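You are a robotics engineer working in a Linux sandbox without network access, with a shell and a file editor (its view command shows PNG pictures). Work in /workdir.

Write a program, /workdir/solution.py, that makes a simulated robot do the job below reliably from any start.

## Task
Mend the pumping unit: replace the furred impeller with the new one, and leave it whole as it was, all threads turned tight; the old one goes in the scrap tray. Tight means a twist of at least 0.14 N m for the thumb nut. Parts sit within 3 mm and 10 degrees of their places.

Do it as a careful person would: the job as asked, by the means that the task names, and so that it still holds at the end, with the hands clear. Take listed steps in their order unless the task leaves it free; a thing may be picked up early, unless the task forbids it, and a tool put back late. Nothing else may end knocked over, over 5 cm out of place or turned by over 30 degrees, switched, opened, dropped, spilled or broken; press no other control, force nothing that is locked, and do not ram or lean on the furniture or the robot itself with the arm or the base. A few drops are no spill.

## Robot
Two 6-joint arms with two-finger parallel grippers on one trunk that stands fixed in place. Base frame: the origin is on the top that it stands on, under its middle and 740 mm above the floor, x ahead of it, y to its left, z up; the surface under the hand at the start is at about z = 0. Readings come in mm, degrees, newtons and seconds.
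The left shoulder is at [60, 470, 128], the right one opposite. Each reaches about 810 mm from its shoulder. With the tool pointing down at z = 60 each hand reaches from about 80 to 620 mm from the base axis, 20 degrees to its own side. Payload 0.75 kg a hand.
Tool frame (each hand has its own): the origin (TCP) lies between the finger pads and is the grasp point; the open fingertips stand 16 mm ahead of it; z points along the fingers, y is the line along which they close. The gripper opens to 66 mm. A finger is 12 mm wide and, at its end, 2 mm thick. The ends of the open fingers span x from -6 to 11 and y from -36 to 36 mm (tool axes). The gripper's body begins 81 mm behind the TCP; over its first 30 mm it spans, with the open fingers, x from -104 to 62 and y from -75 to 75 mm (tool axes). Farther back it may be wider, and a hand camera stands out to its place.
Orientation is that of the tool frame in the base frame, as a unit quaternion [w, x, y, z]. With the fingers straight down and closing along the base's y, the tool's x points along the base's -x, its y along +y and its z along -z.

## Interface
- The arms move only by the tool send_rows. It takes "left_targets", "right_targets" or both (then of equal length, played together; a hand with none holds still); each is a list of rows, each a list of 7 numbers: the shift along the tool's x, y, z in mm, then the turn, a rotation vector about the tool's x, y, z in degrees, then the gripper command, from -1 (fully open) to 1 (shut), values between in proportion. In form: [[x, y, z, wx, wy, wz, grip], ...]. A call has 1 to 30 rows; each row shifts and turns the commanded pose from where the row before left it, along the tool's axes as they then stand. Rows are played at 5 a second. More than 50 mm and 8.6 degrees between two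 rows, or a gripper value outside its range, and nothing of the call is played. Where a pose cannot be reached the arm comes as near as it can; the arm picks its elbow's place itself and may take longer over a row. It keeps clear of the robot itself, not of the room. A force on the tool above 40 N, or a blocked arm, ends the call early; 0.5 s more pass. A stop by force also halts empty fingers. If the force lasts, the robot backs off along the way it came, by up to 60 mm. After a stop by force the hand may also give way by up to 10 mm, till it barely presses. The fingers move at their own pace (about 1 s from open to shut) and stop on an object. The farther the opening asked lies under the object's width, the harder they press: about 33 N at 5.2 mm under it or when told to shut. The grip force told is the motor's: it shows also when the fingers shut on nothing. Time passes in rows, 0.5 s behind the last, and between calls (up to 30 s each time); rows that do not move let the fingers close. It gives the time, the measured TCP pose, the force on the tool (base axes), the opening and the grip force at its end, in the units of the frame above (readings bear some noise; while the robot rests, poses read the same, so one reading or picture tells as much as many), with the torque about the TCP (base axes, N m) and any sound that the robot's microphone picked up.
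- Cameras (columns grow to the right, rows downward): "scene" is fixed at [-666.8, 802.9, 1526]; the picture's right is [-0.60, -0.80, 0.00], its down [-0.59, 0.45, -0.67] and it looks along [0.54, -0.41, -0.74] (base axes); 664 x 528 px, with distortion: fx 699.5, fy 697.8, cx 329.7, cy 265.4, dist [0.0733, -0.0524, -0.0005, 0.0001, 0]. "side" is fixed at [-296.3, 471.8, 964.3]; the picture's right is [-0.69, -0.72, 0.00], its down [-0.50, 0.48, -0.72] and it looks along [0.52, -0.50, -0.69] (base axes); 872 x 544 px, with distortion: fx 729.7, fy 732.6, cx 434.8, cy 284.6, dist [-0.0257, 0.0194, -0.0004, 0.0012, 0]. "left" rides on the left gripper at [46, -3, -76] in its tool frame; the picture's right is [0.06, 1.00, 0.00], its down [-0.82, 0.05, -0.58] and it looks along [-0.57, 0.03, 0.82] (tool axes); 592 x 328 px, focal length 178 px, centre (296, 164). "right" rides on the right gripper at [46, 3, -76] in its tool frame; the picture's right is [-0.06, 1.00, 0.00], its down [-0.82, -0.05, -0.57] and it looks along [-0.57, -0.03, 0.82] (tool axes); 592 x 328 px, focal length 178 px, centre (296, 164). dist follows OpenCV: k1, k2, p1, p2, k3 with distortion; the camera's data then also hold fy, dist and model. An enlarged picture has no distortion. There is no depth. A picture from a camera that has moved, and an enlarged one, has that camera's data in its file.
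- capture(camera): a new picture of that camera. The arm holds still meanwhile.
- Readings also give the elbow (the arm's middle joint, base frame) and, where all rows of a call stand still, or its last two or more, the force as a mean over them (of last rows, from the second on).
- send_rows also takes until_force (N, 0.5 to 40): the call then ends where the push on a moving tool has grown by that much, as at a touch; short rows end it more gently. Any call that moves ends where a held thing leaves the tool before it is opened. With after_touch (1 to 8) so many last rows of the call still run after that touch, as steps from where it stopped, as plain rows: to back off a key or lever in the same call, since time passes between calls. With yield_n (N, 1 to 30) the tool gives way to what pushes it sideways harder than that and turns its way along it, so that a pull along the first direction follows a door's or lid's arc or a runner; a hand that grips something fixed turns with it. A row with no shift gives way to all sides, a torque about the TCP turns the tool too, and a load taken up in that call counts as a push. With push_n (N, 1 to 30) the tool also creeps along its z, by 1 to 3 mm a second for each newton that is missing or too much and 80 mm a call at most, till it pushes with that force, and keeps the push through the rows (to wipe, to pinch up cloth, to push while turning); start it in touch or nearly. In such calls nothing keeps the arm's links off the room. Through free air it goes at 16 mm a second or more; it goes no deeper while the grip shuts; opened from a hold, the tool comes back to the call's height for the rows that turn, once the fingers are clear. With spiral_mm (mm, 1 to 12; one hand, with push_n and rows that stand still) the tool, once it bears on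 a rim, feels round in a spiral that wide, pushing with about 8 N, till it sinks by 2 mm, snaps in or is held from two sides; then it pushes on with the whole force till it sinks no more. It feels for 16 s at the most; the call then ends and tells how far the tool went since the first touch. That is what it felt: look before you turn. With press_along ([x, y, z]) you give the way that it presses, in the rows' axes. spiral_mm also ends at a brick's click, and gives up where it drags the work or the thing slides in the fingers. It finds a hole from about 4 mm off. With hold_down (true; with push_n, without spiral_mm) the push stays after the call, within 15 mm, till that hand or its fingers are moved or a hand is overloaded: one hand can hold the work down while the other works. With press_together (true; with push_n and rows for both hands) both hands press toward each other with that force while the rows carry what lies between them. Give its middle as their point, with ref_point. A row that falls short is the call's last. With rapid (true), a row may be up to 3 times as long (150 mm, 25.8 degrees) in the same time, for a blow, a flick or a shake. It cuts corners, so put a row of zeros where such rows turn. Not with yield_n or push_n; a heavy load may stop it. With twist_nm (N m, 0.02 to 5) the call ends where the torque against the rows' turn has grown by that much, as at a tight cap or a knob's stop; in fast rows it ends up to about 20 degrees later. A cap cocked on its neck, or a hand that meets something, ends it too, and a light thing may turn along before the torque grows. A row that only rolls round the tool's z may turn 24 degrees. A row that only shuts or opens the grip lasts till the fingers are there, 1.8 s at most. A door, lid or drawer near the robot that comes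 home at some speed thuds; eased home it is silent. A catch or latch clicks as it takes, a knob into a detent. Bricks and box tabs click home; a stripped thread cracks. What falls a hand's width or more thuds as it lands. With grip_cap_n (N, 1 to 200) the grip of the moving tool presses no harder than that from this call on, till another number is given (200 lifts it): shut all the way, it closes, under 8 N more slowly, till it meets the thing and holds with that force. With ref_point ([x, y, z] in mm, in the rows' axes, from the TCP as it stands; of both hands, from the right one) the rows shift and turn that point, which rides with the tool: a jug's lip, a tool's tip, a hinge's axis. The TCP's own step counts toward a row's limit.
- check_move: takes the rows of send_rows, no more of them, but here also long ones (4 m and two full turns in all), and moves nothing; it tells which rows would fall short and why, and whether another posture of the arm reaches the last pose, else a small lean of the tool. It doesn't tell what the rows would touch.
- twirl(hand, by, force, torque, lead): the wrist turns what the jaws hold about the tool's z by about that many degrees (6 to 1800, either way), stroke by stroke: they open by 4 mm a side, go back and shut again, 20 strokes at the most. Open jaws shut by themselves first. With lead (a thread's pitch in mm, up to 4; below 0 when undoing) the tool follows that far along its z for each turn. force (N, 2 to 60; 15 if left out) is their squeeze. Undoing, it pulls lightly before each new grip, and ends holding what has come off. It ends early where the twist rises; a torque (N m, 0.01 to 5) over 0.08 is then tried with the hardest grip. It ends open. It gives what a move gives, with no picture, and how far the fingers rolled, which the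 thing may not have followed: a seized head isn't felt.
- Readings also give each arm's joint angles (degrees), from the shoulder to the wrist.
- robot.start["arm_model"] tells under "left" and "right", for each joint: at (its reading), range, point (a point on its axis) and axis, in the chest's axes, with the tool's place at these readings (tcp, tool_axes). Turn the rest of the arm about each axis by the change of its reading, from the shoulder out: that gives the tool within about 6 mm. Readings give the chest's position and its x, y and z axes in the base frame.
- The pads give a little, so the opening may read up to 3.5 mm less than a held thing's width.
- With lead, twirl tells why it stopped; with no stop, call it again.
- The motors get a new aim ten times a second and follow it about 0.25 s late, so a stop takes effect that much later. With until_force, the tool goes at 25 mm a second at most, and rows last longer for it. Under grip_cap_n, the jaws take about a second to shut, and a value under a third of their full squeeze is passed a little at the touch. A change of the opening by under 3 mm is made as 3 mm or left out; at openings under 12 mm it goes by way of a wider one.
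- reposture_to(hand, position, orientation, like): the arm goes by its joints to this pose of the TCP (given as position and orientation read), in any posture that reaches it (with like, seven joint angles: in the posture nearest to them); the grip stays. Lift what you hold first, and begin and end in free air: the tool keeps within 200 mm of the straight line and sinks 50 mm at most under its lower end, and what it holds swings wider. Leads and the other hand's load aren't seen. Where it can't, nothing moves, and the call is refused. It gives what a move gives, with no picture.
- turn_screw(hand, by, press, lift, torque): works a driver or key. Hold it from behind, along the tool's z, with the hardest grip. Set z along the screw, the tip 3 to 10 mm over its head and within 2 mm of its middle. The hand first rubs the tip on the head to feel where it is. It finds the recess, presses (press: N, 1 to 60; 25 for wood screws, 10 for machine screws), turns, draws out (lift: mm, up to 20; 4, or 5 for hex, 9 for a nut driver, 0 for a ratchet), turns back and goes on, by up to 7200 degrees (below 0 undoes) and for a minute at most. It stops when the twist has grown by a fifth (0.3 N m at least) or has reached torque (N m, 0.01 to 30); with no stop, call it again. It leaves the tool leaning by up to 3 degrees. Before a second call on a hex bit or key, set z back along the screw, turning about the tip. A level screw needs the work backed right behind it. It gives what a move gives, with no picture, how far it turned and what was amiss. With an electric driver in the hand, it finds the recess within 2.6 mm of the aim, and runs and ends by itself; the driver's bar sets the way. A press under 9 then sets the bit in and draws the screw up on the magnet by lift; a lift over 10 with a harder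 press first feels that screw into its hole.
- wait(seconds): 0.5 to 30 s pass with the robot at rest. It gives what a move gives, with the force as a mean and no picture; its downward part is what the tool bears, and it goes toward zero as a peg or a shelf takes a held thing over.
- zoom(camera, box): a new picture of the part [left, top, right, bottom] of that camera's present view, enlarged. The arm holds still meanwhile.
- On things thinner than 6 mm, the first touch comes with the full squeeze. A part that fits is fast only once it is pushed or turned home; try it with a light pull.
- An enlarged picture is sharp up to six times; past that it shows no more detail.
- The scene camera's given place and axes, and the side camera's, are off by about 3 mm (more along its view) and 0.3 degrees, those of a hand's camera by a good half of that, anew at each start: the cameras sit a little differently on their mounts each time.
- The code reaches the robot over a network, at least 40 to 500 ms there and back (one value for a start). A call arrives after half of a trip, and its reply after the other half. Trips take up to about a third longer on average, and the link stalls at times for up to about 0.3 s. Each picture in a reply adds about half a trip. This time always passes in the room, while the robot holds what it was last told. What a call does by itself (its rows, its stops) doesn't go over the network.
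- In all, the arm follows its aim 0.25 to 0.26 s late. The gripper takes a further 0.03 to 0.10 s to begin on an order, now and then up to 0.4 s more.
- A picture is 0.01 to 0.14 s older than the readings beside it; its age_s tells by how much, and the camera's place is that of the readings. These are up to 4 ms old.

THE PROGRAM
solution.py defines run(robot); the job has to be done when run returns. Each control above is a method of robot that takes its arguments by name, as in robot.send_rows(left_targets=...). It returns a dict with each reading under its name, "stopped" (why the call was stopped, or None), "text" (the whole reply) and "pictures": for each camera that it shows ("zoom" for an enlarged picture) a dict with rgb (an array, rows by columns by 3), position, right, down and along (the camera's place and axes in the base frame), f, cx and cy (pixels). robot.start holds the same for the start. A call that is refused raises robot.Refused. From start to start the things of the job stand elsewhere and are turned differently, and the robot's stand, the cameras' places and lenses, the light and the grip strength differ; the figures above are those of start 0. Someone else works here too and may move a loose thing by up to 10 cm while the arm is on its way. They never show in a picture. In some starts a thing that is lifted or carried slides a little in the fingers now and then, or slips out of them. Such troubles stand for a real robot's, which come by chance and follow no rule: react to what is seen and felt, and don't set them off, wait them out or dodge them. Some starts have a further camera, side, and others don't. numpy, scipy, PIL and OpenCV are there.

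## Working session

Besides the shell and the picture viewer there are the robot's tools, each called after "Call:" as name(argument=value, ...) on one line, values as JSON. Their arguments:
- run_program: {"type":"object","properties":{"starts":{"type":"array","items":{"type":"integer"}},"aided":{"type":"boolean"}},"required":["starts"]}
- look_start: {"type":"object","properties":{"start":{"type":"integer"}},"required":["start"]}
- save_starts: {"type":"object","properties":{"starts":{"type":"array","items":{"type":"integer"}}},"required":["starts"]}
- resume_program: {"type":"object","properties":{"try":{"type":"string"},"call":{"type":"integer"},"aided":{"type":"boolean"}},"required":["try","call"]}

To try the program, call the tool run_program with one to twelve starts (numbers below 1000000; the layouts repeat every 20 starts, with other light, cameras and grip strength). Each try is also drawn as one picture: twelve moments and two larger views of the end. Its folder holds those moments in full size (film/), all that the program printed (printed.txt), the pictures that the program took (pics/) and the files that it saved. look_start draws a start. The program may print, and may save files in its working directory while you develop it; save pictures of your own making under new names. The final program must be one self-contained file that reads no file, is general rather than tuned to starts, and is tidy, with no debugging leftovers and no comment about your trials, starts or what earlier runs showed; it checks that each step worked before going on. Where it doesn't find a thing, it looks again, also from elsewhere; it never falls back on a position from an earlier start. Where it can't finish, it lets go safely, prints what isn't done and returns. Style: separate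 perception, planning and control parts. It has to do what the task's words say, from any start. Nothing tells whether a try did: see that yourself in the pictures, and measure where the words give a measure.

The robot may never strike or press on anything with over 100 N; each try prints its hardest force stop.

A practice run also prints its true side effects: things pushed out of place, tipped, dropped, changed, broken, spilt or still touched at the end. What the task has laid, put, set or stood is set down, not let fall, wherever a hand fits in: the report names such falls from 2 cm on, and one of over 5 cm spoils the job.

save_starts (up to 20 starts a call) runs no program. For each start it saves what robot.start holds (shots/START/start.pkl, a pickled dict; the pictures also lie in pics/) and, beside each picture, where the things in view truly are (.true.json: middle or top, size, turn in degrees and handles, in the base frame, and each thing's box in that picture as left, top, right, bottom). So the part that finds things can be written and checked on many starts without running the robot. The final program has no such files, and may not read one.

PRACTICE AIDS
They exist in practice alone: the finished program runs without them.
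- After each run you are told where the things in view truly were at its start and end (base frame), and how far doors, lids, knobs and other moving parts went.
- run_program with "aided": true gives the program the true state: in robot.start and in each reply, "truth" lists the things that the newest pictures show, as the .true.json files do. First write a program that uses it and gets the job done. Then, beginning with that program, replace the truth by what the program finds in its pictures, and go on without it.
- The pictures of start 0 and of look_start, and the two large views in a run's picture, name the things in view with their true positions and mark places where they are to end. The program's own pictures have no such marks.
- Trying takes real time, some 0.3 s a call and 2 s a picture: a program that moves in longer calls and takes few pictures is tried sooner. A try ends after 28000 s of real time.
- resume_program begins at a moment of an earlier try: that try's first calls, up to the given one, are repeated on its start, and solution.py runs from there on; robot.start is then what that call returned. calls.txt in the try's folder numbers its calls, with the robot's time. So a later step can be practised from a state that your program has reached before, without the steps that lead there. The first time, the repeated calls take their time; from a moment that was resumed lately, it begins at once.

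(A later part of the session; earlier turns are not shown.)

View /workdir/pics/m.png

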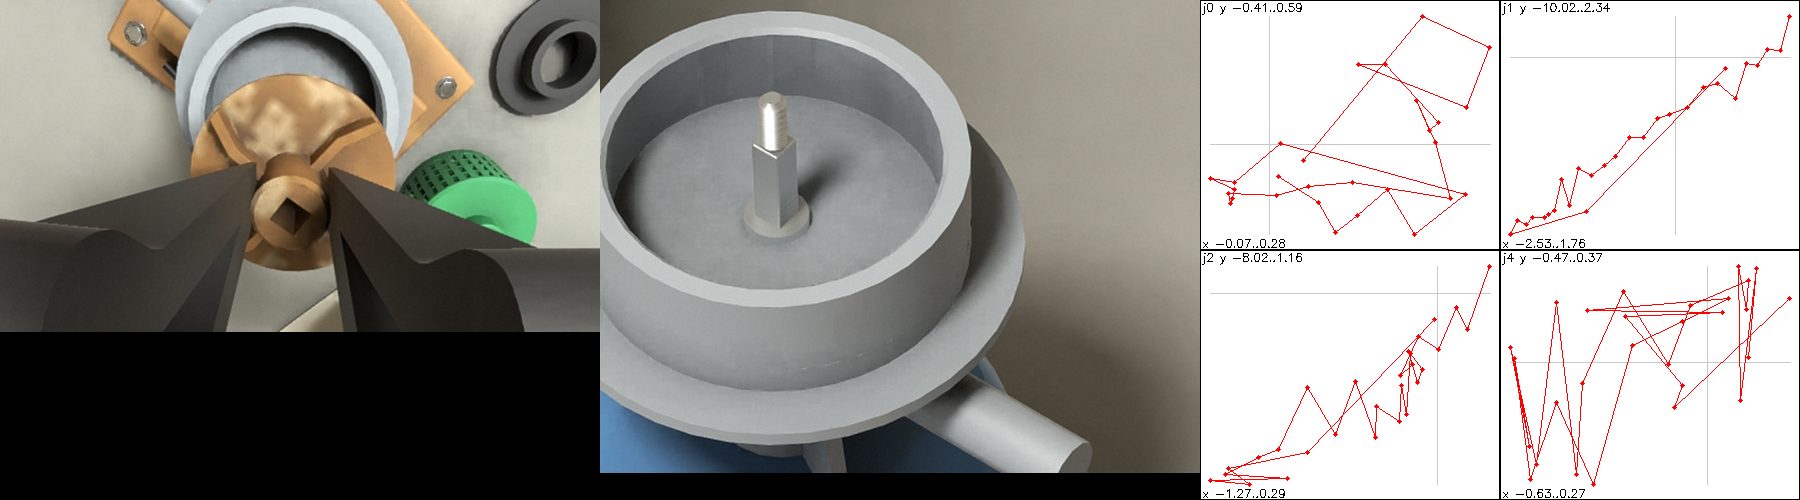

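```bash
cd /workdir; ls; ls dev; cat dev/base.py
```

```text
dev
pics
runs
shots
solution.py
start0
base.py
e1.py
e10.py
e11.py
e12.py
e2.py
e3.py
e4.py
e5.py
e6.py
e7.py
e8.py
e9.py
kin0.py
kin1.py
kin2.py
mont.py
plot.py
pnp0.py
tri.py
import numpy as np, cv2, pickle, time
from PIL import Image
from scipy.spatial.transform import Rotation as Rot
np.set_printoptions(precision=2, suppress=True, linewidth=160)
def pose(r,h):
    q=r[h+'_orientation']
    return np.array(r[h+'_position'],float), Rot.from_quat([q[1],q[2],q[3],q[0]]).as_matrix()
def down(yaw):
    return Rot.from_euler('z',yaw,degrees=True).as_matrix()@np.diag([-1.,1,-1])
def rv(R): return Rot.from_matrix(R).as_rotvec(degrees=True)
def rm(v): return Rot.from_rotvec(v,degrees=True).as_matrix()
def rows_to(p0,R0,p1,R1,grip,step=30,astep=8):
    w=rv(R0.T@R1); n=int(max(1,np.ceil(np.linalg.norm(p1-p0)/step),np.ceil(np.linalg.norm(w)/astep)))
    rows=[];R=R0
    for i in range(n):
        rows.append([*map(float,R.T@(p1-p0)/n),*map(float,w/n),grip]); R=R@rm(w/n)
    return rows
class A:
    def __init__(s,robot,h):
        s.robot=robot;s.h=h;s.r=robot.start;s.grip=-1; s.log=[]
    @property
    def p(s): return pose(s.r,s.h)[0]
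    @property
    def R(s): return pose(s.r,s.h)[1]
    def send(s,rows,**k):
        for i in range(0,len(rows),30):
            s.r=s.robot.send_rows(**{s.h+'_targets':rows[i:i+30]},**k)
        return s.r
    def show(s,tag=''):
        r=s.r;h=s.h
        print(tag,'t',r['t'],'p',s.p,'rot',rv(s.R@down(0).T),'F',r[h+'_contact_force'],'T',r[h+'_ft_torque'],'open',r[h+'_opening'],r[h+'_finger_force'],r['stopped'] or '')
    def go(s,p,R,n=2,step=30,**k):
        p=np.array(p,float)
        for i in range(n):
            s.send(rows_to(s.p,s.R,p,R,s.grip,step),**k); s.show('go')
    def jaw(s,g,**k):
        s.grip=g; s.send([[0,0,0,0,0,0,g]],**k); s.show('jaw')
    def pic(s,name,cam=None,box=None):
        cam=cam or s.h
        r=s.robot.capture(camera=cam) if box is None else s.robot.zoom(camera=cam,box=box)
        p=r['pictures'][cam if box is None else 'zoom']
        Image.fromarray(p['rgb']).save(name+'.png')
        pickle.dump(dict(pic=p,state={k:v for k,v in s.r.items() if k!='pictures'},truth=r.get('truth')),open(name+'.pkl','wb'))
        return r
def truth(r,name):
    for t in r['truth']:
        if t['name']==name: return t
def project(cam,P):
    d=(np.asarray(P,float)-cam['position'])@np.array([cam['right'],cam['down'],cam['along']]).T
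    x,y=d[...,0]/d[...,2],d[...,1]/d[...,2]
    if 'dist' in cam:
        k1,k2,p1,p2,k3=cam['dist']; r2=x*x+y*y; g=1+k1*r2+k2*r2**2+k3*r2**3
        x,y=x*g+2*p1*x*y+p2*(r2+2*x*x), y*g+p1*(r2+2*y*y)+2*p2*x*y
    return np.stack([cam['f']*x+cam['cx'],cam.get('fy',cam['f'])*y+cam['cy']],-1)
def boxaround(cam,P,half):
    u=project(cam,P); s=cam['f']*half/((np.array(P)-cam['position'])@cam['along'])
    H,W=cam['rgb'].shape[:2]
    return [int(max(0,u[0]-s)),int(max(0,u[1]-s)),int(min(W,u[0]+s)),int(min(H,u[1]+s))]
J=[0,1,3,4,5,6]
class Kin:
    def __init__(s,m,chest):
        s.at=np.array(m['at'])[J]; s.pt=np.array(m['point'])[J]+chest; s.ax=np.array(m['axis'])[J]; s.ax/=np.linalg.norm(s.ax,axis=1)[:,None]
        s.tcp=np.array(m['tcp'])+chest; s.R0=Rot.from_matrix(np.array(m['tool_axes']).T).as_matrix()
    def fk(s,q):
        R=np.eye(3);t=np.zeros(3);A=[];P=[]
        for i in range(6):
            A.append(R@s.ax[i]);P.append(R@s.pt[i]+t)
            Q=rm(s.ax[i]*(q[i]-s.at[i])); t=t+R@(s.pt[i]-Q@s.pt[i]); R=R@Q
        p=R@s.tcp+t;A=np.array(A);P=np.array(P)
        return p,R@s.R0,np.vstack([np.cross(A,p-P).T*np.pi/180,A.T])
    def ik(s,p,R,q):
        q=np.array(q,float)
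        for i in range(12):
            p1,R1,Jm=s.fk(q); q+=np.linalg.solve(Jm,np.r_[p-p1,rv(R@R1.T)])
        return q

COMPL=np.array([1.0,.58,.36,1.8,.8,4.]); BIAS=np.array([0,-.35,-.15,0,0,0]); DEAD=np.array([.15,.75,.42,.15,.18,.1])
class B(A):
    def __init__(s,robot,h):
        A.__init__(s,robot,h)
        am=robot.start.get('arm_model') or pickle.load(open('/workdir/shots/9/start.pkl','rb'))['arm_model']
        s.K=Kin(am[h],np.array([0,0,128.]))
        if h+'_position' not in s.r: s.r=robot.wait(seconds=.5)
    def tau(s):
        r=s.r;h=s.h
        q=np.array(r[h+'_joint angles'])[J]; p,R,Jm=s.K.fk(q)
        F=np.array(r.get(h+'_mean force',r[h+'_contact_force'])); M=np.array(r[h+'_ft_torque'])
        return -(Jm[:3].T@F*180/np.pi/1000+Jm[3:].T@(M-np.cross(R[:,2]*0.2,F)))-BIAS
    def rows(s,p,R,step=30,gain=1.):
        p0,R0=s.p,s.R; p=np.array(p,float)
        q=s.K.ik(p0,R0,np.array(s.r[s.h+'_joint angles'])[J])
        lead=COMPL*s.tau(); w=rv(R0.T@R)
        n=int(max(1,np.ceil(np.linalg.norm(p-p0)/step),np.ceil(np.linalg.norm(w)/6)))
        pa,Ra,_=s.K.fk(q+lead); out=[]
        for i in range(1,n+1):
            q1=s.K.ik(p0+(p-p0)*i/n,R0@rm(w*i/n),q)
            if n==1: lead=gain*DEAD*np.clip((q1-q)/.06,-1,1)
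            else: lead=np.clip(lead+(q1-q)*15,-DEAD,DEAD)
            q=q1; pb,Rb,_=s.K.fk(q+lead)
            out.append([*map(float,Ra.T@(pb-pa)),*map(float,rv(Ra.T@Rb)),s.grip]); pa,Ra=pb,Rb
        return out
    def go(s,p,R,tol=None,step=30,n=8,**k):
        for i in range(n if tol else 1):
            s.send(s.rows(p,R,step),**k)
            e=s.p-p
            if tol and np.hypot(*e[:2])<tol and abs(e[2])<2*tol: break
        s.show(f'go[{i+1}] e {e}')
class C(B):
    def __init__(s,robot,h):
        B.__init__(s,robot,h); s.resync()
    def q(s): return s.K.ik(s.p,s.R,np.array(s.r[s.h+'_joint angles'])[J])
    def resync(s): s.lead=COMPL*s.tau()*[0,1,1,0,.5,0]
    def go(s,p,R,tol=None,step=30,n=8,quiet=False,**k):
        p=np.array(p,float)
        for it in range(n if tol else 1):
            p0,R0=s.p,s.R; q=s.q(); w=rv(R0.T@R); lead=s.lead.copy()
            N=int(max(1,np.ceil(np.linalg.norm(p-p0)/step),np.ceil(np.linalg.norm(w)/6)))
            pa,Ra,_=s.K.fk(q+lead); out=[]
            for i in range(1,N+1):
                q1=s.K.ik(p0+(p-p0)*i/N,R0@rm(w*i/N),q)
                if it==0: lead=np.clip(lead+(q1-q)*6,-DEAD,DEAD)
                else:
                    d=q1-q
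                    big=np.abs(d)>[.04,.15,.1,.12,.08,.2]
                    lead=np.where(big,np.sign(d)*DEAD*.7,lead*.6); q1=q+d*big*.8
                q=q1; pb,Rb,_=s.K.fk(q+lead)
                out.append([*map(float,Ra.T@(pb-pa)),*map(float,rv(Ra.T@Rb)),s.grip]); pa,Ra=pb,Rb
            s.send(out,**k)
            s.lead=np.clip(q+lead-s.q(),-DEAD,DEAD)
            if s.r['stopped'] or k: s.resync()
            e=s.p-p
            if not quiet: print('   e',e,rv(s.R@R.T))
            if tol and np.hypot(*e[:2])<tol and abs(e[2])<2*tol: break
        s.show(f'go[{it+1}] e {e}')
COMPL=np.array([0,.58,.32,0,.54,0]); DEAD=np.array([.1,.75,.36,.1,.12,.1])
class D(B):
    def __init__(s,robot,h):
        B.__init__(s,robot,h); s.lead=COMPL*s.tau()
        s.grip=1 if s.r[h+'_finger_force']>3 else 1-2*s.r[h+'_opening']/66
        s.grip=float(np.clip(s.grip,-1,1))
    def q(s): return s.K.ik(s.p,s.R,np.array(s.r[s.h+'_joint angles'])[J])
    def play(s,qs,hold=4,**k):
        pa,Ra,_=s.K.fk(s.q()+s.lead); out=[]
        for q in qs:
            pb,Rb,_=s.K.fk(q); out.append([*map(float,Ra.T@(pb-pa)),*map(float,rv(Ra.T@Rb)),s.grip]); pa,Ra=pb,Rb
        s.send(out+[[0,0,0,0,0,0,s.grip]]*hold,**k)
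        s.lead=np.where(COMPL>0,COMPL*s.tau(),np.clip(qs[-1]-s.q(),-DEAD,DEAD))
    def sync(s): s.lead=COMPL*s.tau()
    def go(s,p,R,step=30,**k):
        p=np.array(p,float);p0,R0=s.p,s.R; q=s.q(); w=rv(R0.T@R); lead=s.lead.copy()
        N=int(max(2,np.ceil(np.linalg.norm(p-p0)/step),np.ceil(np.linalg.norm(w)/6))); qs=[]
        for i in range(1,N+1):
            q1=s.K.ik(p0+(p-p0)*i/N,R0@rm(w*i/N),q)
            lead=np.clip(lead+(q1-q)*4,-DEAD,DEAD); q=q1; qs.append(q+lead)
        s.play(qs,**k); s.show(f'go e {s.p-p} {rv(s.R@R.T)}')
    def trim(s,p,tol=.4,n=8):
        es=[]
        for it in range(n):
            e=np.array(p[:2])-s.p[:2]; es.append(e)
            if np.hypot(*e)<tol: break
            q=s.q(); Jm=s.K.fk(q)[2]; d=np.zeros(6); d[[0,4]]=np.linalg.solve(Jm[:2][:,[0,4]],e)
            lead=s.lead.copy()
            for j in (0,4): lead[j]=np.clip(lead[j]+d[j]*2,-DEAD[j],DEAD[j])
            s.play([q+lead+d*.8])
        s.show('trim '+' '.join(str(e) for e in es))
    def jaw(s,g,**k):
        s.grip=g; s.send([[0,0,0,0,0,0,g]],**k); s.send([[0,0,0,0,0,0,g]]*3); s.show('jaw'); s.sync()
def tr(r):
    print('TRUTH','; '.join(f"{t['name']} {t['centre']} y{t['yaw']} t{t['tilt']}" for t in r['truth'] if t['name'] not in('scrap','leaflet','scrap tray')))
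def brief(r):
    return ' | '.join(l for l in r['text'].split('\n') if not l.startswith(('right_','left_','chest','t:')))
def roll(a,deg,step=24,**k):
    n=int(np.ceil(abs(deg)/step)); a.send([[0,0,0,0,0,deg/n,a.grip]]*n,**k)
def nutz(r):
    t=truth(r,'thumb nut'); return t and (t['centre'],t['yaw'],t['tilt'],t['foot_top_z'])
```

```bash
cd /workdir; ls tries 2>/dev/null | head -50; cat shots/9/pics/*.true.json | head -120; ls shots/9 shots/9/pics
```

```text
{"time_s": 0.0, "things": [{"name": "new impeller", "centre": [187.0, -16.0, 11.0], "size": [52.0, 52.0, 21.0], "yaw": -19.0, "tilt": 0, "foot_top_z": [0.0, 21.0]}, {"name": "inlet cover", "centre": [300.0, 100.0, 166.0], "size": [72.0, 70.0, 24.0], "yaw": -90.0, "tilt": 0, "foot_top_z": [154.0, 178.0], "box": [0, 53, 26, 90]}, {"name": "strainer", "centre": [300.0, 100.0, 168.0], "size": [86.0, 86.0, 68.0], "yaw": -90.0, "tilt": 0, "foot_top_z": [134.0, 202.0], "box": [0, 29, 56, 110]}, {"name": "scrap", "top": [322.0, -190.0, 4.0], "size": [114.0, 144.0], "yaw": -61.0}, {"name": "leaflet", "centre": [489.0, 454.0, 133.0], "size": [420.0, 193.0, 265.0], "yaw": -95.0, "tilt": 0, "foot_top_z": [0.0, 265.0], "box": [156, 102, 393, 273]}, {"name": "scrap tray", "centre": [322.0, -190.0, 13.0], "size": [120.0, 150.0, 25.0], "yaw": -61.0, "tilt": 0, "foot_top_z": [0.0, 25.0]}]}{"time_s": 0.0, "things": [{"name": "new impeller", "centre": [187.0, -16.0, 11.0], "size": [52.0, 52.0, 21.0], "yaw": -19.0, "tilt": 0, "foot_top_z": [0.0, 21.0]}, {"name": "inlet cover", "centre": [300.0, 100.0, 166.0], "size": [72.0, 70.0, 24.0], "yaw": -90.0, "tilt": 0, "foot_top_z": [154.0, 178.0], "box": [486, 33, 526, 84]}, {"name": "strainer", "centre": [300.0, 100.0, 168.0], "size": [86.0, 86.0, 68.0], "yaw": -90.0, "tilt": 0, "foot_top_z":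 [134.0, 202.0], "box": [464, 13, 592, 105]}, {"name": "scrap", "top": [322.0, -190.0, 4.0], "size": [114.0, 144.0], "yaw": -61.0}, {"name": "leaflet", "centre": [489.0, 454.0, 133.0], "size": [420.0, 193.0, 265.0], "yaw": -95.0, "tilt": 0, "foot_top_z": [0.0, 265.0], "box": [459, 89, 592, 150]}, {"name": "scrap tray", "centre": [322.0, -190.0, 13.0], "size": [120.0, 150.0, 25.0], "yaw": -61.0, "tilt": 0, "foot_top_z": [0.0, 25.0], "box": [239, 13, 330, 119]}]}{"time_s": 0.0, "things": [{"name": "new impeller", "centre": [187.0, -16.0, 11.0], "size": [52.0, 52.0, 21.0], "yaw": -19.0, "tilt": 0, "foot_top_z": [0.0, 21.0], "box": [305, 388, 338, 419]}, {"name": "inlet cover", "centre": [300.0, 100.0, 166.0], "size": [72.0, 70.0, 24.0], "yaw": -90.0, "tilt": 0, "foot_top_z": [154.0, 178.0], "box": [290, 269, 322, 280]}, {"name": "strainer", "centre": [300.0, 100.0, 168.0], "size": [86.0, 86.0, 68.0], "yaw": -90.0, "tilt": 0, "foot_top_z": [134.0, 202.0], "box": [277, 231, 333, 294]}, {"name": "scrap", "top": [322.0, -190.0, 4.0], "size": [114.0, 144.0], "yaw": -61.0}, {"name": "leaflet", "centre": [489.0, 454.0, 133.0], "size": [420.0, 193.0, 265.0], "yaw": -95.0, "tilt": 0, "foot_top_z": [0.0, 265.0], "box": [126, 16, 335, 257]}, {"name": "scrap tray", "centre": [322.0, -190.0, 13.0], "size": [120.0, 150.0, 25.0], "yaw": -61.0, "tilt": 0, "foot_top_z": [0.0, 25.0], "box": [420, 351, 503, 448]}]}{"time_s": 0.0, "things": [{"name": "new impeller", "centre": [187.0, -16.0, 11.0], "size": [52.0, 52.0, 21.0], "yaw": -19.0, "tilt": 0, "foot_top_z": [0.0, 21.0], "box": [431, 373, 452, 393]}, {"name": "inlet cover", "centre": [300.0, 100.0, 166.0], "size": [72.0, 70.0, 24.0], "yaw": -90.0, "tilt": 0, "foot_top_z": [154.0, 178.0]}, {"name": "strainer", "centre": [300.0, 100.0, 168.0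], "size": [86.0, 86.0, 68.0], "yaw": -90.0, "tilt": 0, "foot_top_z": [134.0, 202.0], "box": [423, 274, 458, 313]}, {"name": "scrap", "top": [322.0, -190.0, 4.0], "size": [114.0, 144.0], "yaw": -61.0}, {"name": "leaflet", "centre": [489.0, 454.0, 133.0], "size": [420.0, 193.0, 265.0], "yaw": -95.0, "tilt": 0, "foot_top_z": [0.0, 265.0], "box": [335, 127, 470, 288]}, {"name": "scrap tray", "centre": [322.0, -190.0, 13.0], "size": [120.0, 150.0, 25.0], "yaw": -61.0, "tilt": 0, "foot_top_z": [0.0, 25.0], "box": [501, 359, 556, 421]}]}shots/9:
pics
start.pkl

shots/9/pics:
000_left.json
000_left.png
000_left.true.json
000_right.json
000_right.png
000_right.true.json
000_scene.json
000_scene.png
000_scene.true.json
000_side.json
000_side.png
000_side.true.json
```

```bash
cd /workdir; ls runs; ls runs/018_start9 runs/018_start9/pics runs/018_start9/film; cat dev/e12.py; cat dev/mont.py; cat dev/plot.py
```

```text
002_start9
003_start9
004_start0
004_start1
004_start11
004_start2
004_start6
004_start9
005_start9
006_start0
006_start13
007_start0
008_start9
009_start9
010_start9
011_start9
012_start9
013_start9
014_start9
015_start9
016_start9
017_start9
018_start9
runs/018_start9:
calls.txt
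f4.pkl
f4.png
f5s.pkl
f5s.png
film
film.png
log.npy
pics
printed.txt
solution.py

runs/018_start9/film:
00_243s.png
01_257s.png
02_257s.png
03_271s.png
04_271s.png
05_287s.png
06_287s.png
07_303s.png
08_303s.png
09_320s.png
10_320s.png
11_334s.png

runs/018_start9/pics:
171_zoom.json
171_zoom.png
222_zoom.json
222_zoom.png
225_zoom.json
225_zoom.png
def run(robot):
    a=D(robot,'left')
    X,Y=299.5,98.8
    R=rm([-.8,0,.7])@down(37)
    a.jaw(.24)
    a.go([X,Y,190],R); a.trim([X,Y])
    a.go([X,Y,171],R,step=3); a.trim([X,Y])
    a.jaw(1,grip_cap_n=200)
    z0=a.p[2]; p0=a.p; qc=a.q()+a.lead; log=[]
    C2=np.array([1.3,.25,.22,.7,1.2,5])
    for i in range(40):
        q=a.q(); Jm=a.K.fk(q)[2]
        w=Jm[2]*180/np.pi/1000
        d=a.K.ik(np.r_[p0[:2],a.p[2]],R,q)-q
        up=np.linalg.solve(Jm,[0,0,1,0,0,0])
        mv=min(2,a.p[2]-zl) if i else 0; zl=a.p[2]
        step=w*C2*1.5+d*.6+up*mv
        a.lead=qc-q; qc=qc+step
        a.play([qc]); t=truth(a.r,'furred impeller')
        log.append(np.r_[qc,a.q(),a.tau()])
        print(a.p,rv(a.R@R.T),a.r['left_mean force'],a.r['left_opening'],a.r['stopped'],t['centre'][2],t['yaw'],t['tilt'])
        if a.p[2]>z0+35 or a.r['stopped']: break
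    np.save('log.npy',log)
    a.sync()
    a.go([X,Y,230],R,step=10)
    tr(a.pic('f4',box=[226,50,366,190]))
    a.go([X,Y,250],R); a.go([200,200,250],R)
    a.pic('f5s','scene',box=[290,245,350,300])
import sys
from PIL import Image
def mont(files,cols,out='pics/m.png',w=None):
    ims=[Image.open(f).convert('RGB') for f in files]
    if w: ims=[i.resize((w,int(i.size[1]*w/i.size[0])),Image.LANCZOS) for i in ims]
    cw=max(i.size[0] for i in ims); rows=[ims[i:i+cols] for i in range(0,len(ims),cols)]
    W=Image.new('RGB',(cw*cols,sum(max(i.size[1] for i in r) for r in rows)));y=0
    for r in rows:
        for k,i in enumerate(r): W.paste(i,(k*cw,y))
        y+=max(i.size[1] for i in r)
    W.save(out)
if __name__=='__main__':
    mont(sys.argv[3:],int(sys.argv[1]),w=int(sys.argv[2]) or None)
import numpy as np, cv2
def panel(series,w=260,h=190,title=''):
    im=np.full((h,w,3),255,np.uint8)
    X=np.concatenate([s[0] for s in series]);Y=np.concatenate([s[1] for s in series])
    x0,x1,y0,y1=X.min(),X.max()+1e-9,Y.min(),Y.max()+1e-9
    f=lambda x,y:(int(10+(x-x0)/(x1-x0)*(w-20)),int(h-16-(y-y0)/(y1-y0)*(h-32)))
    if x0<0<x1: cv2.line(im,f(0,y0),f(0,y1),(200,200,200))
    if y0<0<y1: cv2.line(im,f(x0,0),f(x1,0),(200,200,200))
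    for x,y,c,line in series:
        P=[f(a,b) for a,b in zip(x,y)]
        for i,p in enumerate(P):
            cv2.circle(im,p,2,c,-1)
            if line and i: cv2.line(im,P[i-1],p,c,1)
    cv2.putText(im,f'{title} y {y0:.2f}..{y1:.2f}',(2,11),0,.38,(0,0,0));cv2.putText(im,f'x {x0:.2f}..{x1:.2f}',(2,h-3),0,.38,(0,0,0))
    cv2.rectangle(im,(0,0),(w-1,h-1),(0,0,0));return im
def grid(ps,cols,out='pics/m.png'):
    ps=list(ps)
    while len(ps)%cols: ps.append(np.zeros_like(ps[0]))
    cv2.imwrite(out,np.vstack([np.hstack(ps[i:i+cols]) for i in range(0,len(ps),cols)]))
```

```bash
cd /workdir; for i in 1 2 3 4 5 6 7 8 9 10 11; do echo "#### e$i"; cat dev/e$i.py; done | head -330
```

```text
#### e1
def run(robot):
    a=A(robot,'left')
    c=np.array(truth(robot.start,'strainer')['centre'])
    a.show()
    for i in range(3):
        a.send([[0,0,0,0,0,0,-1]]*2); a.show('zero')
    print(a.r['text']); print(list(a.r), list(a.r.get('pictures',{})))
    a.go([c[0],c[1],300],down(0),n=4)
    r=a.pic('a0'); print(r['text'],list(r))
    a.pic('a0z',box=[196,20,396,130])
    for d in [(1,0,0),(1,0,0),(1,0,0),(1,0,0),(-1,0,0),(-1,0,0),(-1,0,0),(-1,0,0),(0,1,0),(0,1,0),(0,1,0),(0,1,0),(0,-1,0),(0,-1,0),(0,-1,0),(0,-1,0),(0,0,1),(0,0,1),(0,0,1),(0,0,1),(0,0,-1),(0,0,-1),(0,0,-1),(0,0,-1)]:
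        a.send([[*d,0,0,0,-1]]); a.show(str(d))
    a.go([c[0],c[1],240],down(0),n=3)
    a.pic('a1')
    a.pic('a1z',box=[196,20,396,130])
    a.pic('a1s','scene',box=[200,120,420,340])
#### e2
def run(robot):
    a=A(robot,'left')
    c=np.array(truth(robot.start,'strainer')['centre'])
    for cam in ['scene','side']:
        if cam in robot.start['pictures']:
            a.pic('p_'+cam,cam,boxaround(robot.start['pictures'][cam],[c[0],c[1],85],135))
#### e3
def run(robot):
    a=A(robot,'left')
    R=rm([-.8,0,.7])@down(0)
    a.go([297,97.2,300],R,n=1)
    a.go([297,97.2,240],R,n=2)
    a.go([297,97.2,205],R,n=2,step=10)
    a.pic('b0')
    a.jaw(1,grip_cap_n=20)
    a.pic('b1')
    for i in range(4):
        a.send([[0,0,-3,0,0,0,1]]); a.show('up')
    a.go([297,97.2,270],R,n=1,step=10)
    r=a.pic('b2');print(r['truth'])
    r=a.pic('b2s','scene',box=[220,150,400,330]);print(r['truth'])
    a.go([297,260,280],R,n=1)
    a.go([297,260,90],R,n=2)
    a.go([297,260,60],R,n=1,step=5,until_force=8)
    print(a.r['text'])
    a.jaw(-1)
    a.go([297,260,150],R,n=1)
    a.go([297,260,280],R,n=1)
    a.go([297,97.2,280],R,n=1)
    a.go([297,97.2,220],R,n=2)
    a.pic('b3');a.pic('b3z',box=[216,50,376,170])
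    r=a.pic('b3s','scene',box=[270,230,370,330]);print(r['truth'])
#### e4
def run(robot):
    rng=np.random.default_rng(1)
    log=[]
    for h,s in [('left',1),('right',-1)]:
        a=A(robot,h)
        a.r=robot.wait(seconds=0.5)
        cp,cR=a.p,a.R
        def to(p,R,step=30,hold=0):
            nonlocal cp,cR
            a.send(rows_to(cp,cR,np.array(p,float),R,-1,step)+[[0,0,0,0,0,0,-1]]*hold); cp,cR=np.array(p,float),R
            log.append((h,cp,cR,{k:v for k,v in a.r.items() if k not in('pictures','text','truth')}))
        base=np.array([200,s*180,300.])
        to(base,down(0))
        for i in range(14):
            to(base+rng.uniform(-1,1,3)*[50,40,25],rm(rng.uniform(-1,1,3)*[5,5,20])@down(0),hold=2)
        for i in range(25):
            to(cp+rng.uniform(-1,1,3)*3,rm(rng.uniform(-1,1,3)*.7)@cR,hold=2)
        for i in range(3): to(cp,cR,hold=5)
        to([250,s*400,330],down(0))
    pickle.dump((robot.start['arm_model'],log),open('log.pkl','wb'))
#### e5
def run(robot):
    a=A(robot,'left')
    a.go([250,150,280],down(0),n=1)
    Z=[[0,0,0,0,0,0,-1]]
    for d,n in [(5,1),(5,4),(0.5,1),(0.1,1)]:
        for i in range(4):
            a.send([[0,0,d,0,0,0,-1]]*n); a.show(f'+{d}x{n}')
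            a.send([[0,0,-d,0,0,0,-1]]*n); a.show(f'-{d}x{n}')
    for i in range(12):
        a.send([[0,0,1,0,0,0,-1]]); a.show('+1')
    for i in range(4):
        a.send([[0,0,3,0,0,0,-1],[0,0,-3,0,0,0,-1]]); a.show('+-3')
    for i in range(3):
        a.send(Z*10); a.show('0')
#### e6
def run(robot):
    a=C(robot,'left')
    R=rm([-.8,0,.7])@down(0)
    rng=np.random.default_rng(0)
    for i in range(6):
        p=np.array([297,97.2,260])+rng.uniform(-1,1,3)*30
        a.go(p,R,tol=0.01,n=6)
#### e7
def run(robot):
    a=C(robot,'left')
    a.go([280,130,280],down(0),quiet=True)
    Z=[[0,0,0,0,0,0,-1]]
    qc=a.q(); q0=a.q(); log=[]
    def st(d):
        nonlocal qc
        pa,Ra,_=a.K.fk(qc); qc=qc+d; pb,Rb,_=a.K.fk(qc)
        a.send([[*map(float,Ra.T@(pb-pa)),*map(float,rv(Ra.T@Rb)),-1]]+Z*12)
        log.append(np.r_[qc-q0,a.q()-q0,a.tau(),a.r['t']])
    e=np.eye(6)
    st(-a.lead)
    for i in range(10): st(e[0]*0)
    for i in range(16): st(e[0]*.005*(-1)**i)
    for i in range(16): st(e[0]*.3*(-1)**i)
    for k in range(2):
        for i in range(14): st(e[1]*.2)
        for i in range(14): st(-e[1]*.2)
    for k in range(2):
        for i in range(10): st(e[2]*.15)
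        for i in range(10): st(-e[2]*.15)
    np.save('log.npy',log)
#### e8
def run(robot):
    a=D(robot,'left')
    R=rm([-.8,0,.7])@down(0); X,Y=297,97.2
    a.go([X,Y,215],R); a.go([X,Y,180],R,step=5); a.trim([X,Y])
    a.pic('c0')
    a.jaw(1,grip_cap_n=20)
    a.go([X,Y,200],R,step=3)
    a.go([X,Y,230],R,step=10)
    tr(a.pic('c1'));a.pic('c1s','scene',box=[270,200,380,310])
    a.go([X,Y,260],R)
    a.go([190,230,260],R)
    a.go([190,230,50],R)
    a.go([190,230,15],R,step=2,until_force=6)
    a.jaw(-1)
    a.go([190,230,80],R); tr(a.pic('c2'))
    a.go([190,230,260],R);a.go([X,Y,260],R)
    a.go([X,Y,215],R); a.trim([X,Y])
    a.pic('c3z',box=[216,50,376,170])
    r=a.pic('c3s','scene',box=[270,230,370,330]);tr(r)
#### e9
def run(robot):
    a=D(robot,'left')
    R=rm([-.8,0,.7])@down(0); X,Y=297,98
    a.jaw(-.1)
    a.go([X,Y,180],R,step=5); a.trim([X,Y])
    tr(a.pic('d0',box=[236,100,356,190]))
    for i in range(8):
        a.r=robot.twirl(hand='left',by=-360,lead=-1,force=20); a.show('tw'); print(brief(a.r))
        tr(a.pic(f'd{i+1}',box=[236,100,356,190]))
        if a.r['left_finger_force']>3: break
    a.pic('ds','scene',box=[270,230,370,330])
#### e10
def run(robot):
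    a=D(robot,'left')
    X,Y=297,98
    q6=lambda: a.r['left_joint angles'][6]
    roll(a,q6()+160); a.show('back'); print(q6())
    a.jaw(1,grip_cap_n=25)
    for i in range(8):
        roll(a,-1); a.show('r')
    for i in range(14):
        roll(a,q6()-160); a.show('turn'); a.sync()
        p=a.p; R=a.R
        if i>=5:
            a.go(p+[0,0,2.5],R,step=1)
            print(i,'pull',a.p-p,nutz(a.pic(f'e{i}',box=[236,100,356,190])))
            if a.p[2]-p[2]>1.8: break
            a.go(p,R,step=1)
        a.grip=0.0; a.send([[0,0,0,0,0,0,a.grip]])
        roll(a,q6()+160); a.show('back'); a.sync()
        a.go([a.p[0],a.p[1],180.3+(i+1)*.71],a.R)
        a.jaw(1)
    a.go(a.p+[0,0,10],a.R,step=1);print(nutz(a.pic('ee',box=[236,100,356,190])))
    a.pic('ds','scene',box=[270,230,370,330])
#### e11
def run(robot):
    a=D(robot,'left')
    X,Y=297,98.5
    R=rm([-.8,0,.7])@down(0)
    a.go([X,Y,250],a.R); a.go([X,Y,250],R)
    a.pic('f0',box=[236,100,356,190])
    a.go([120,200,250],R); a.go([120,200,40],R); a.go([120,200,8],R,step=2,until_force=6)
    a.jaw(-.1); a.go([120,200,60],R); tr(a.pic('f1',box=[236,60,356,150]))
    a.go([120,200,250],R); a.go([X,Y,250],R); a.go([X,Y,200],R); a.trim([X,Y])
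    a.pic('f2',box=[226,70,366,180]); a.pic('f2s','scene',box=[290,245,350,300])
    a.go([X,Y,168],R,step=4); a.trim([X,Y]); a.pic('f3',box=[226,90,366,200])
    a.jaw(1,grip_cap_n=20)
    for i in range(5):
        a.go(a.p+[0,0,4],a.R,step=1); tr(robot.zoom(camera='left',box=[226,90,366,200]))
    a.go([X,Y,210],R,step=5)
    a.pic('f4',box=[226,50,366,190])
    a.go([X,Y,250],R); a.go([200,-40,250],R)
    a.pic('f5s','scene',box=[290,245,350,300])
```

```bash
cd /workdir; ls runs/0{02,03,05,12,13,14,15,18}_start9/*.png | grep -v film; python3 dev/mont.py 2 760 runs/002_start9/a0.png runs/002_start9/a0z.png runs/005_start9/b3.png runs/005_start9/b3z.png && echo ok
```

```text
runs/002_start9/z0.png
runs/002_start9/z1.png
runs/002_start9/z2.png
runs/002_start9/z3.png
runs/002_start9/z4.png
runs/002_start9/z5.png
runs/002_start9/z6.png
runs/002_start9/z7.png
runs/003_start9/a0.png
runs/003_start9/a0z.png
runs/003_start9/a1.png
runs/003_start9/a1s.png
runs/003_start9/a1z.png
runs/005_start9/b0.png
runs/005_start9/b1.png
runs/005_start9/b2.png
runs/005_start9/b2s.png
runs/005_start9/b3.png
runs/005_start9/b3s.png
runs/005_start9/b3z.png
runs/012_start9/c0.png
runs/012_start9/c1.png
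runs/012_start9/c1s.png
runs/012_start9/c2.png
runs/012_start9/c3s.png
runs/012_start9/c3z.png
runs/013_start9/d0.png
runs/013_start9/d1.png
runs/013_start9/d2.png
runs/013_start9/d3.png
runs/013_start9/d4.png
runs/013_start9/d5.png
runs/013_start9/d6.png
runs/013_start9/d7.png
runs/013_start9/d8.png
runs/013_start9/ds.png
runs/014_start9/ds.png
runs/014_start9/e5.png
runs/014_start9/e6.png
runs/014_start9/ee.png
runs/015_start9/f0.png
runs/015_start9/f1.png
runs/015_start9/f2.png
runs/015_start9/f2s.png
runs/015_start9/f3.png
runs/015_start9/f4.png
runs/018_start9/f4.png
runs/018_start9/f5s.pngTraceback (most recent call last):
  File "/workdir/dev/mont.py", line 13, in <module>
    mont(sys.argv[3:],int(sys.argv[1]),w=int(sys.argv[2]) or None)
    ~~~~^^^^^^^^^^^^^^^^^^^^^^^^^^^^^^^^^^^^^^^^^^^^^^^^^^^^^^^^^^
  File "/workdir/dev/mont.py", line 4, in mont
    ims=[Image.open(f).convert('RGB') for f in files]
         ~~~~~~~~~~^^^
    fp = builtins.open(filename, "rb")
FileNotFoundError: [Errno 2] No such file or directory: 'runs/002_start9/a0.png'
```

View /workdir/pics/m.png

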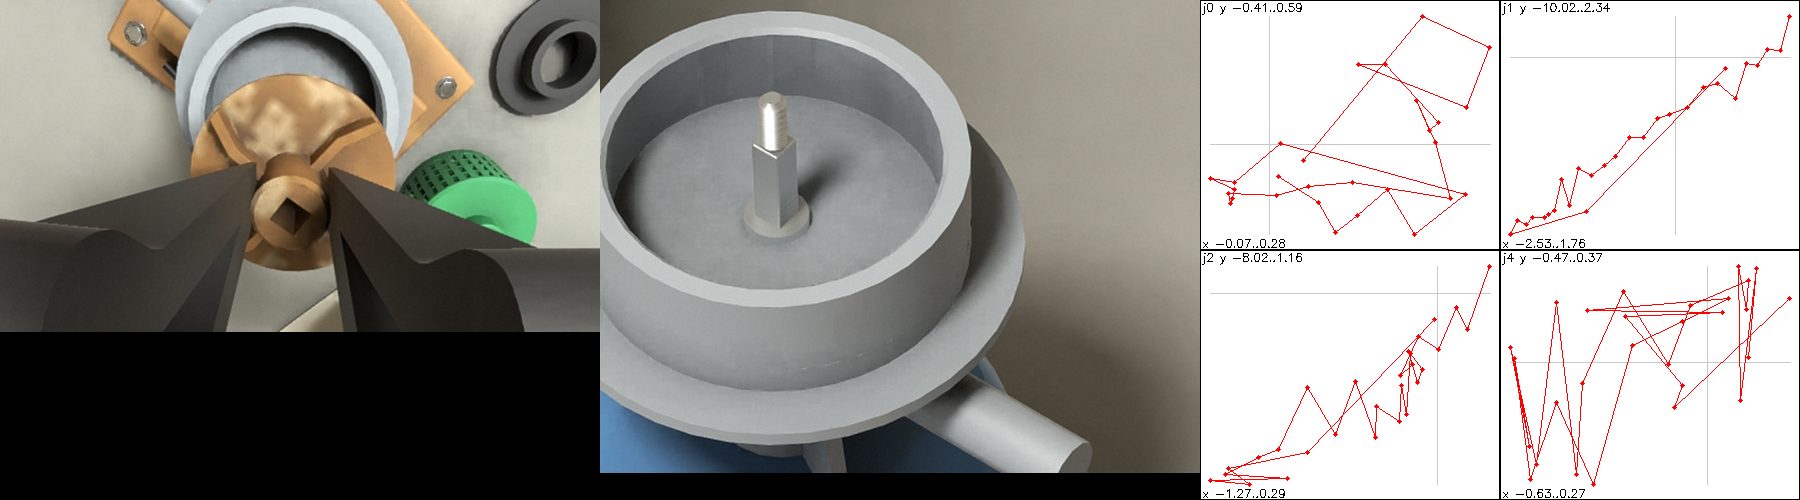

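```bash
cd /workdir; python3 dev/mont.py 3 620 runs/003_start9/a0.png runs/003_start9/a0z.png runs/003_start9/a1.png runs/005_start9/b1.png runs/005_start9/b3.png runs/005_start9/b3z.png runs/012_start9/c1.png runs/012_start9/c3z.png runs/015_start9/f0.png runs/015_start9/f1.png runs/015_start9/f2.png runs/015_start9/f3.png && echo ok
```

```text
ok
```

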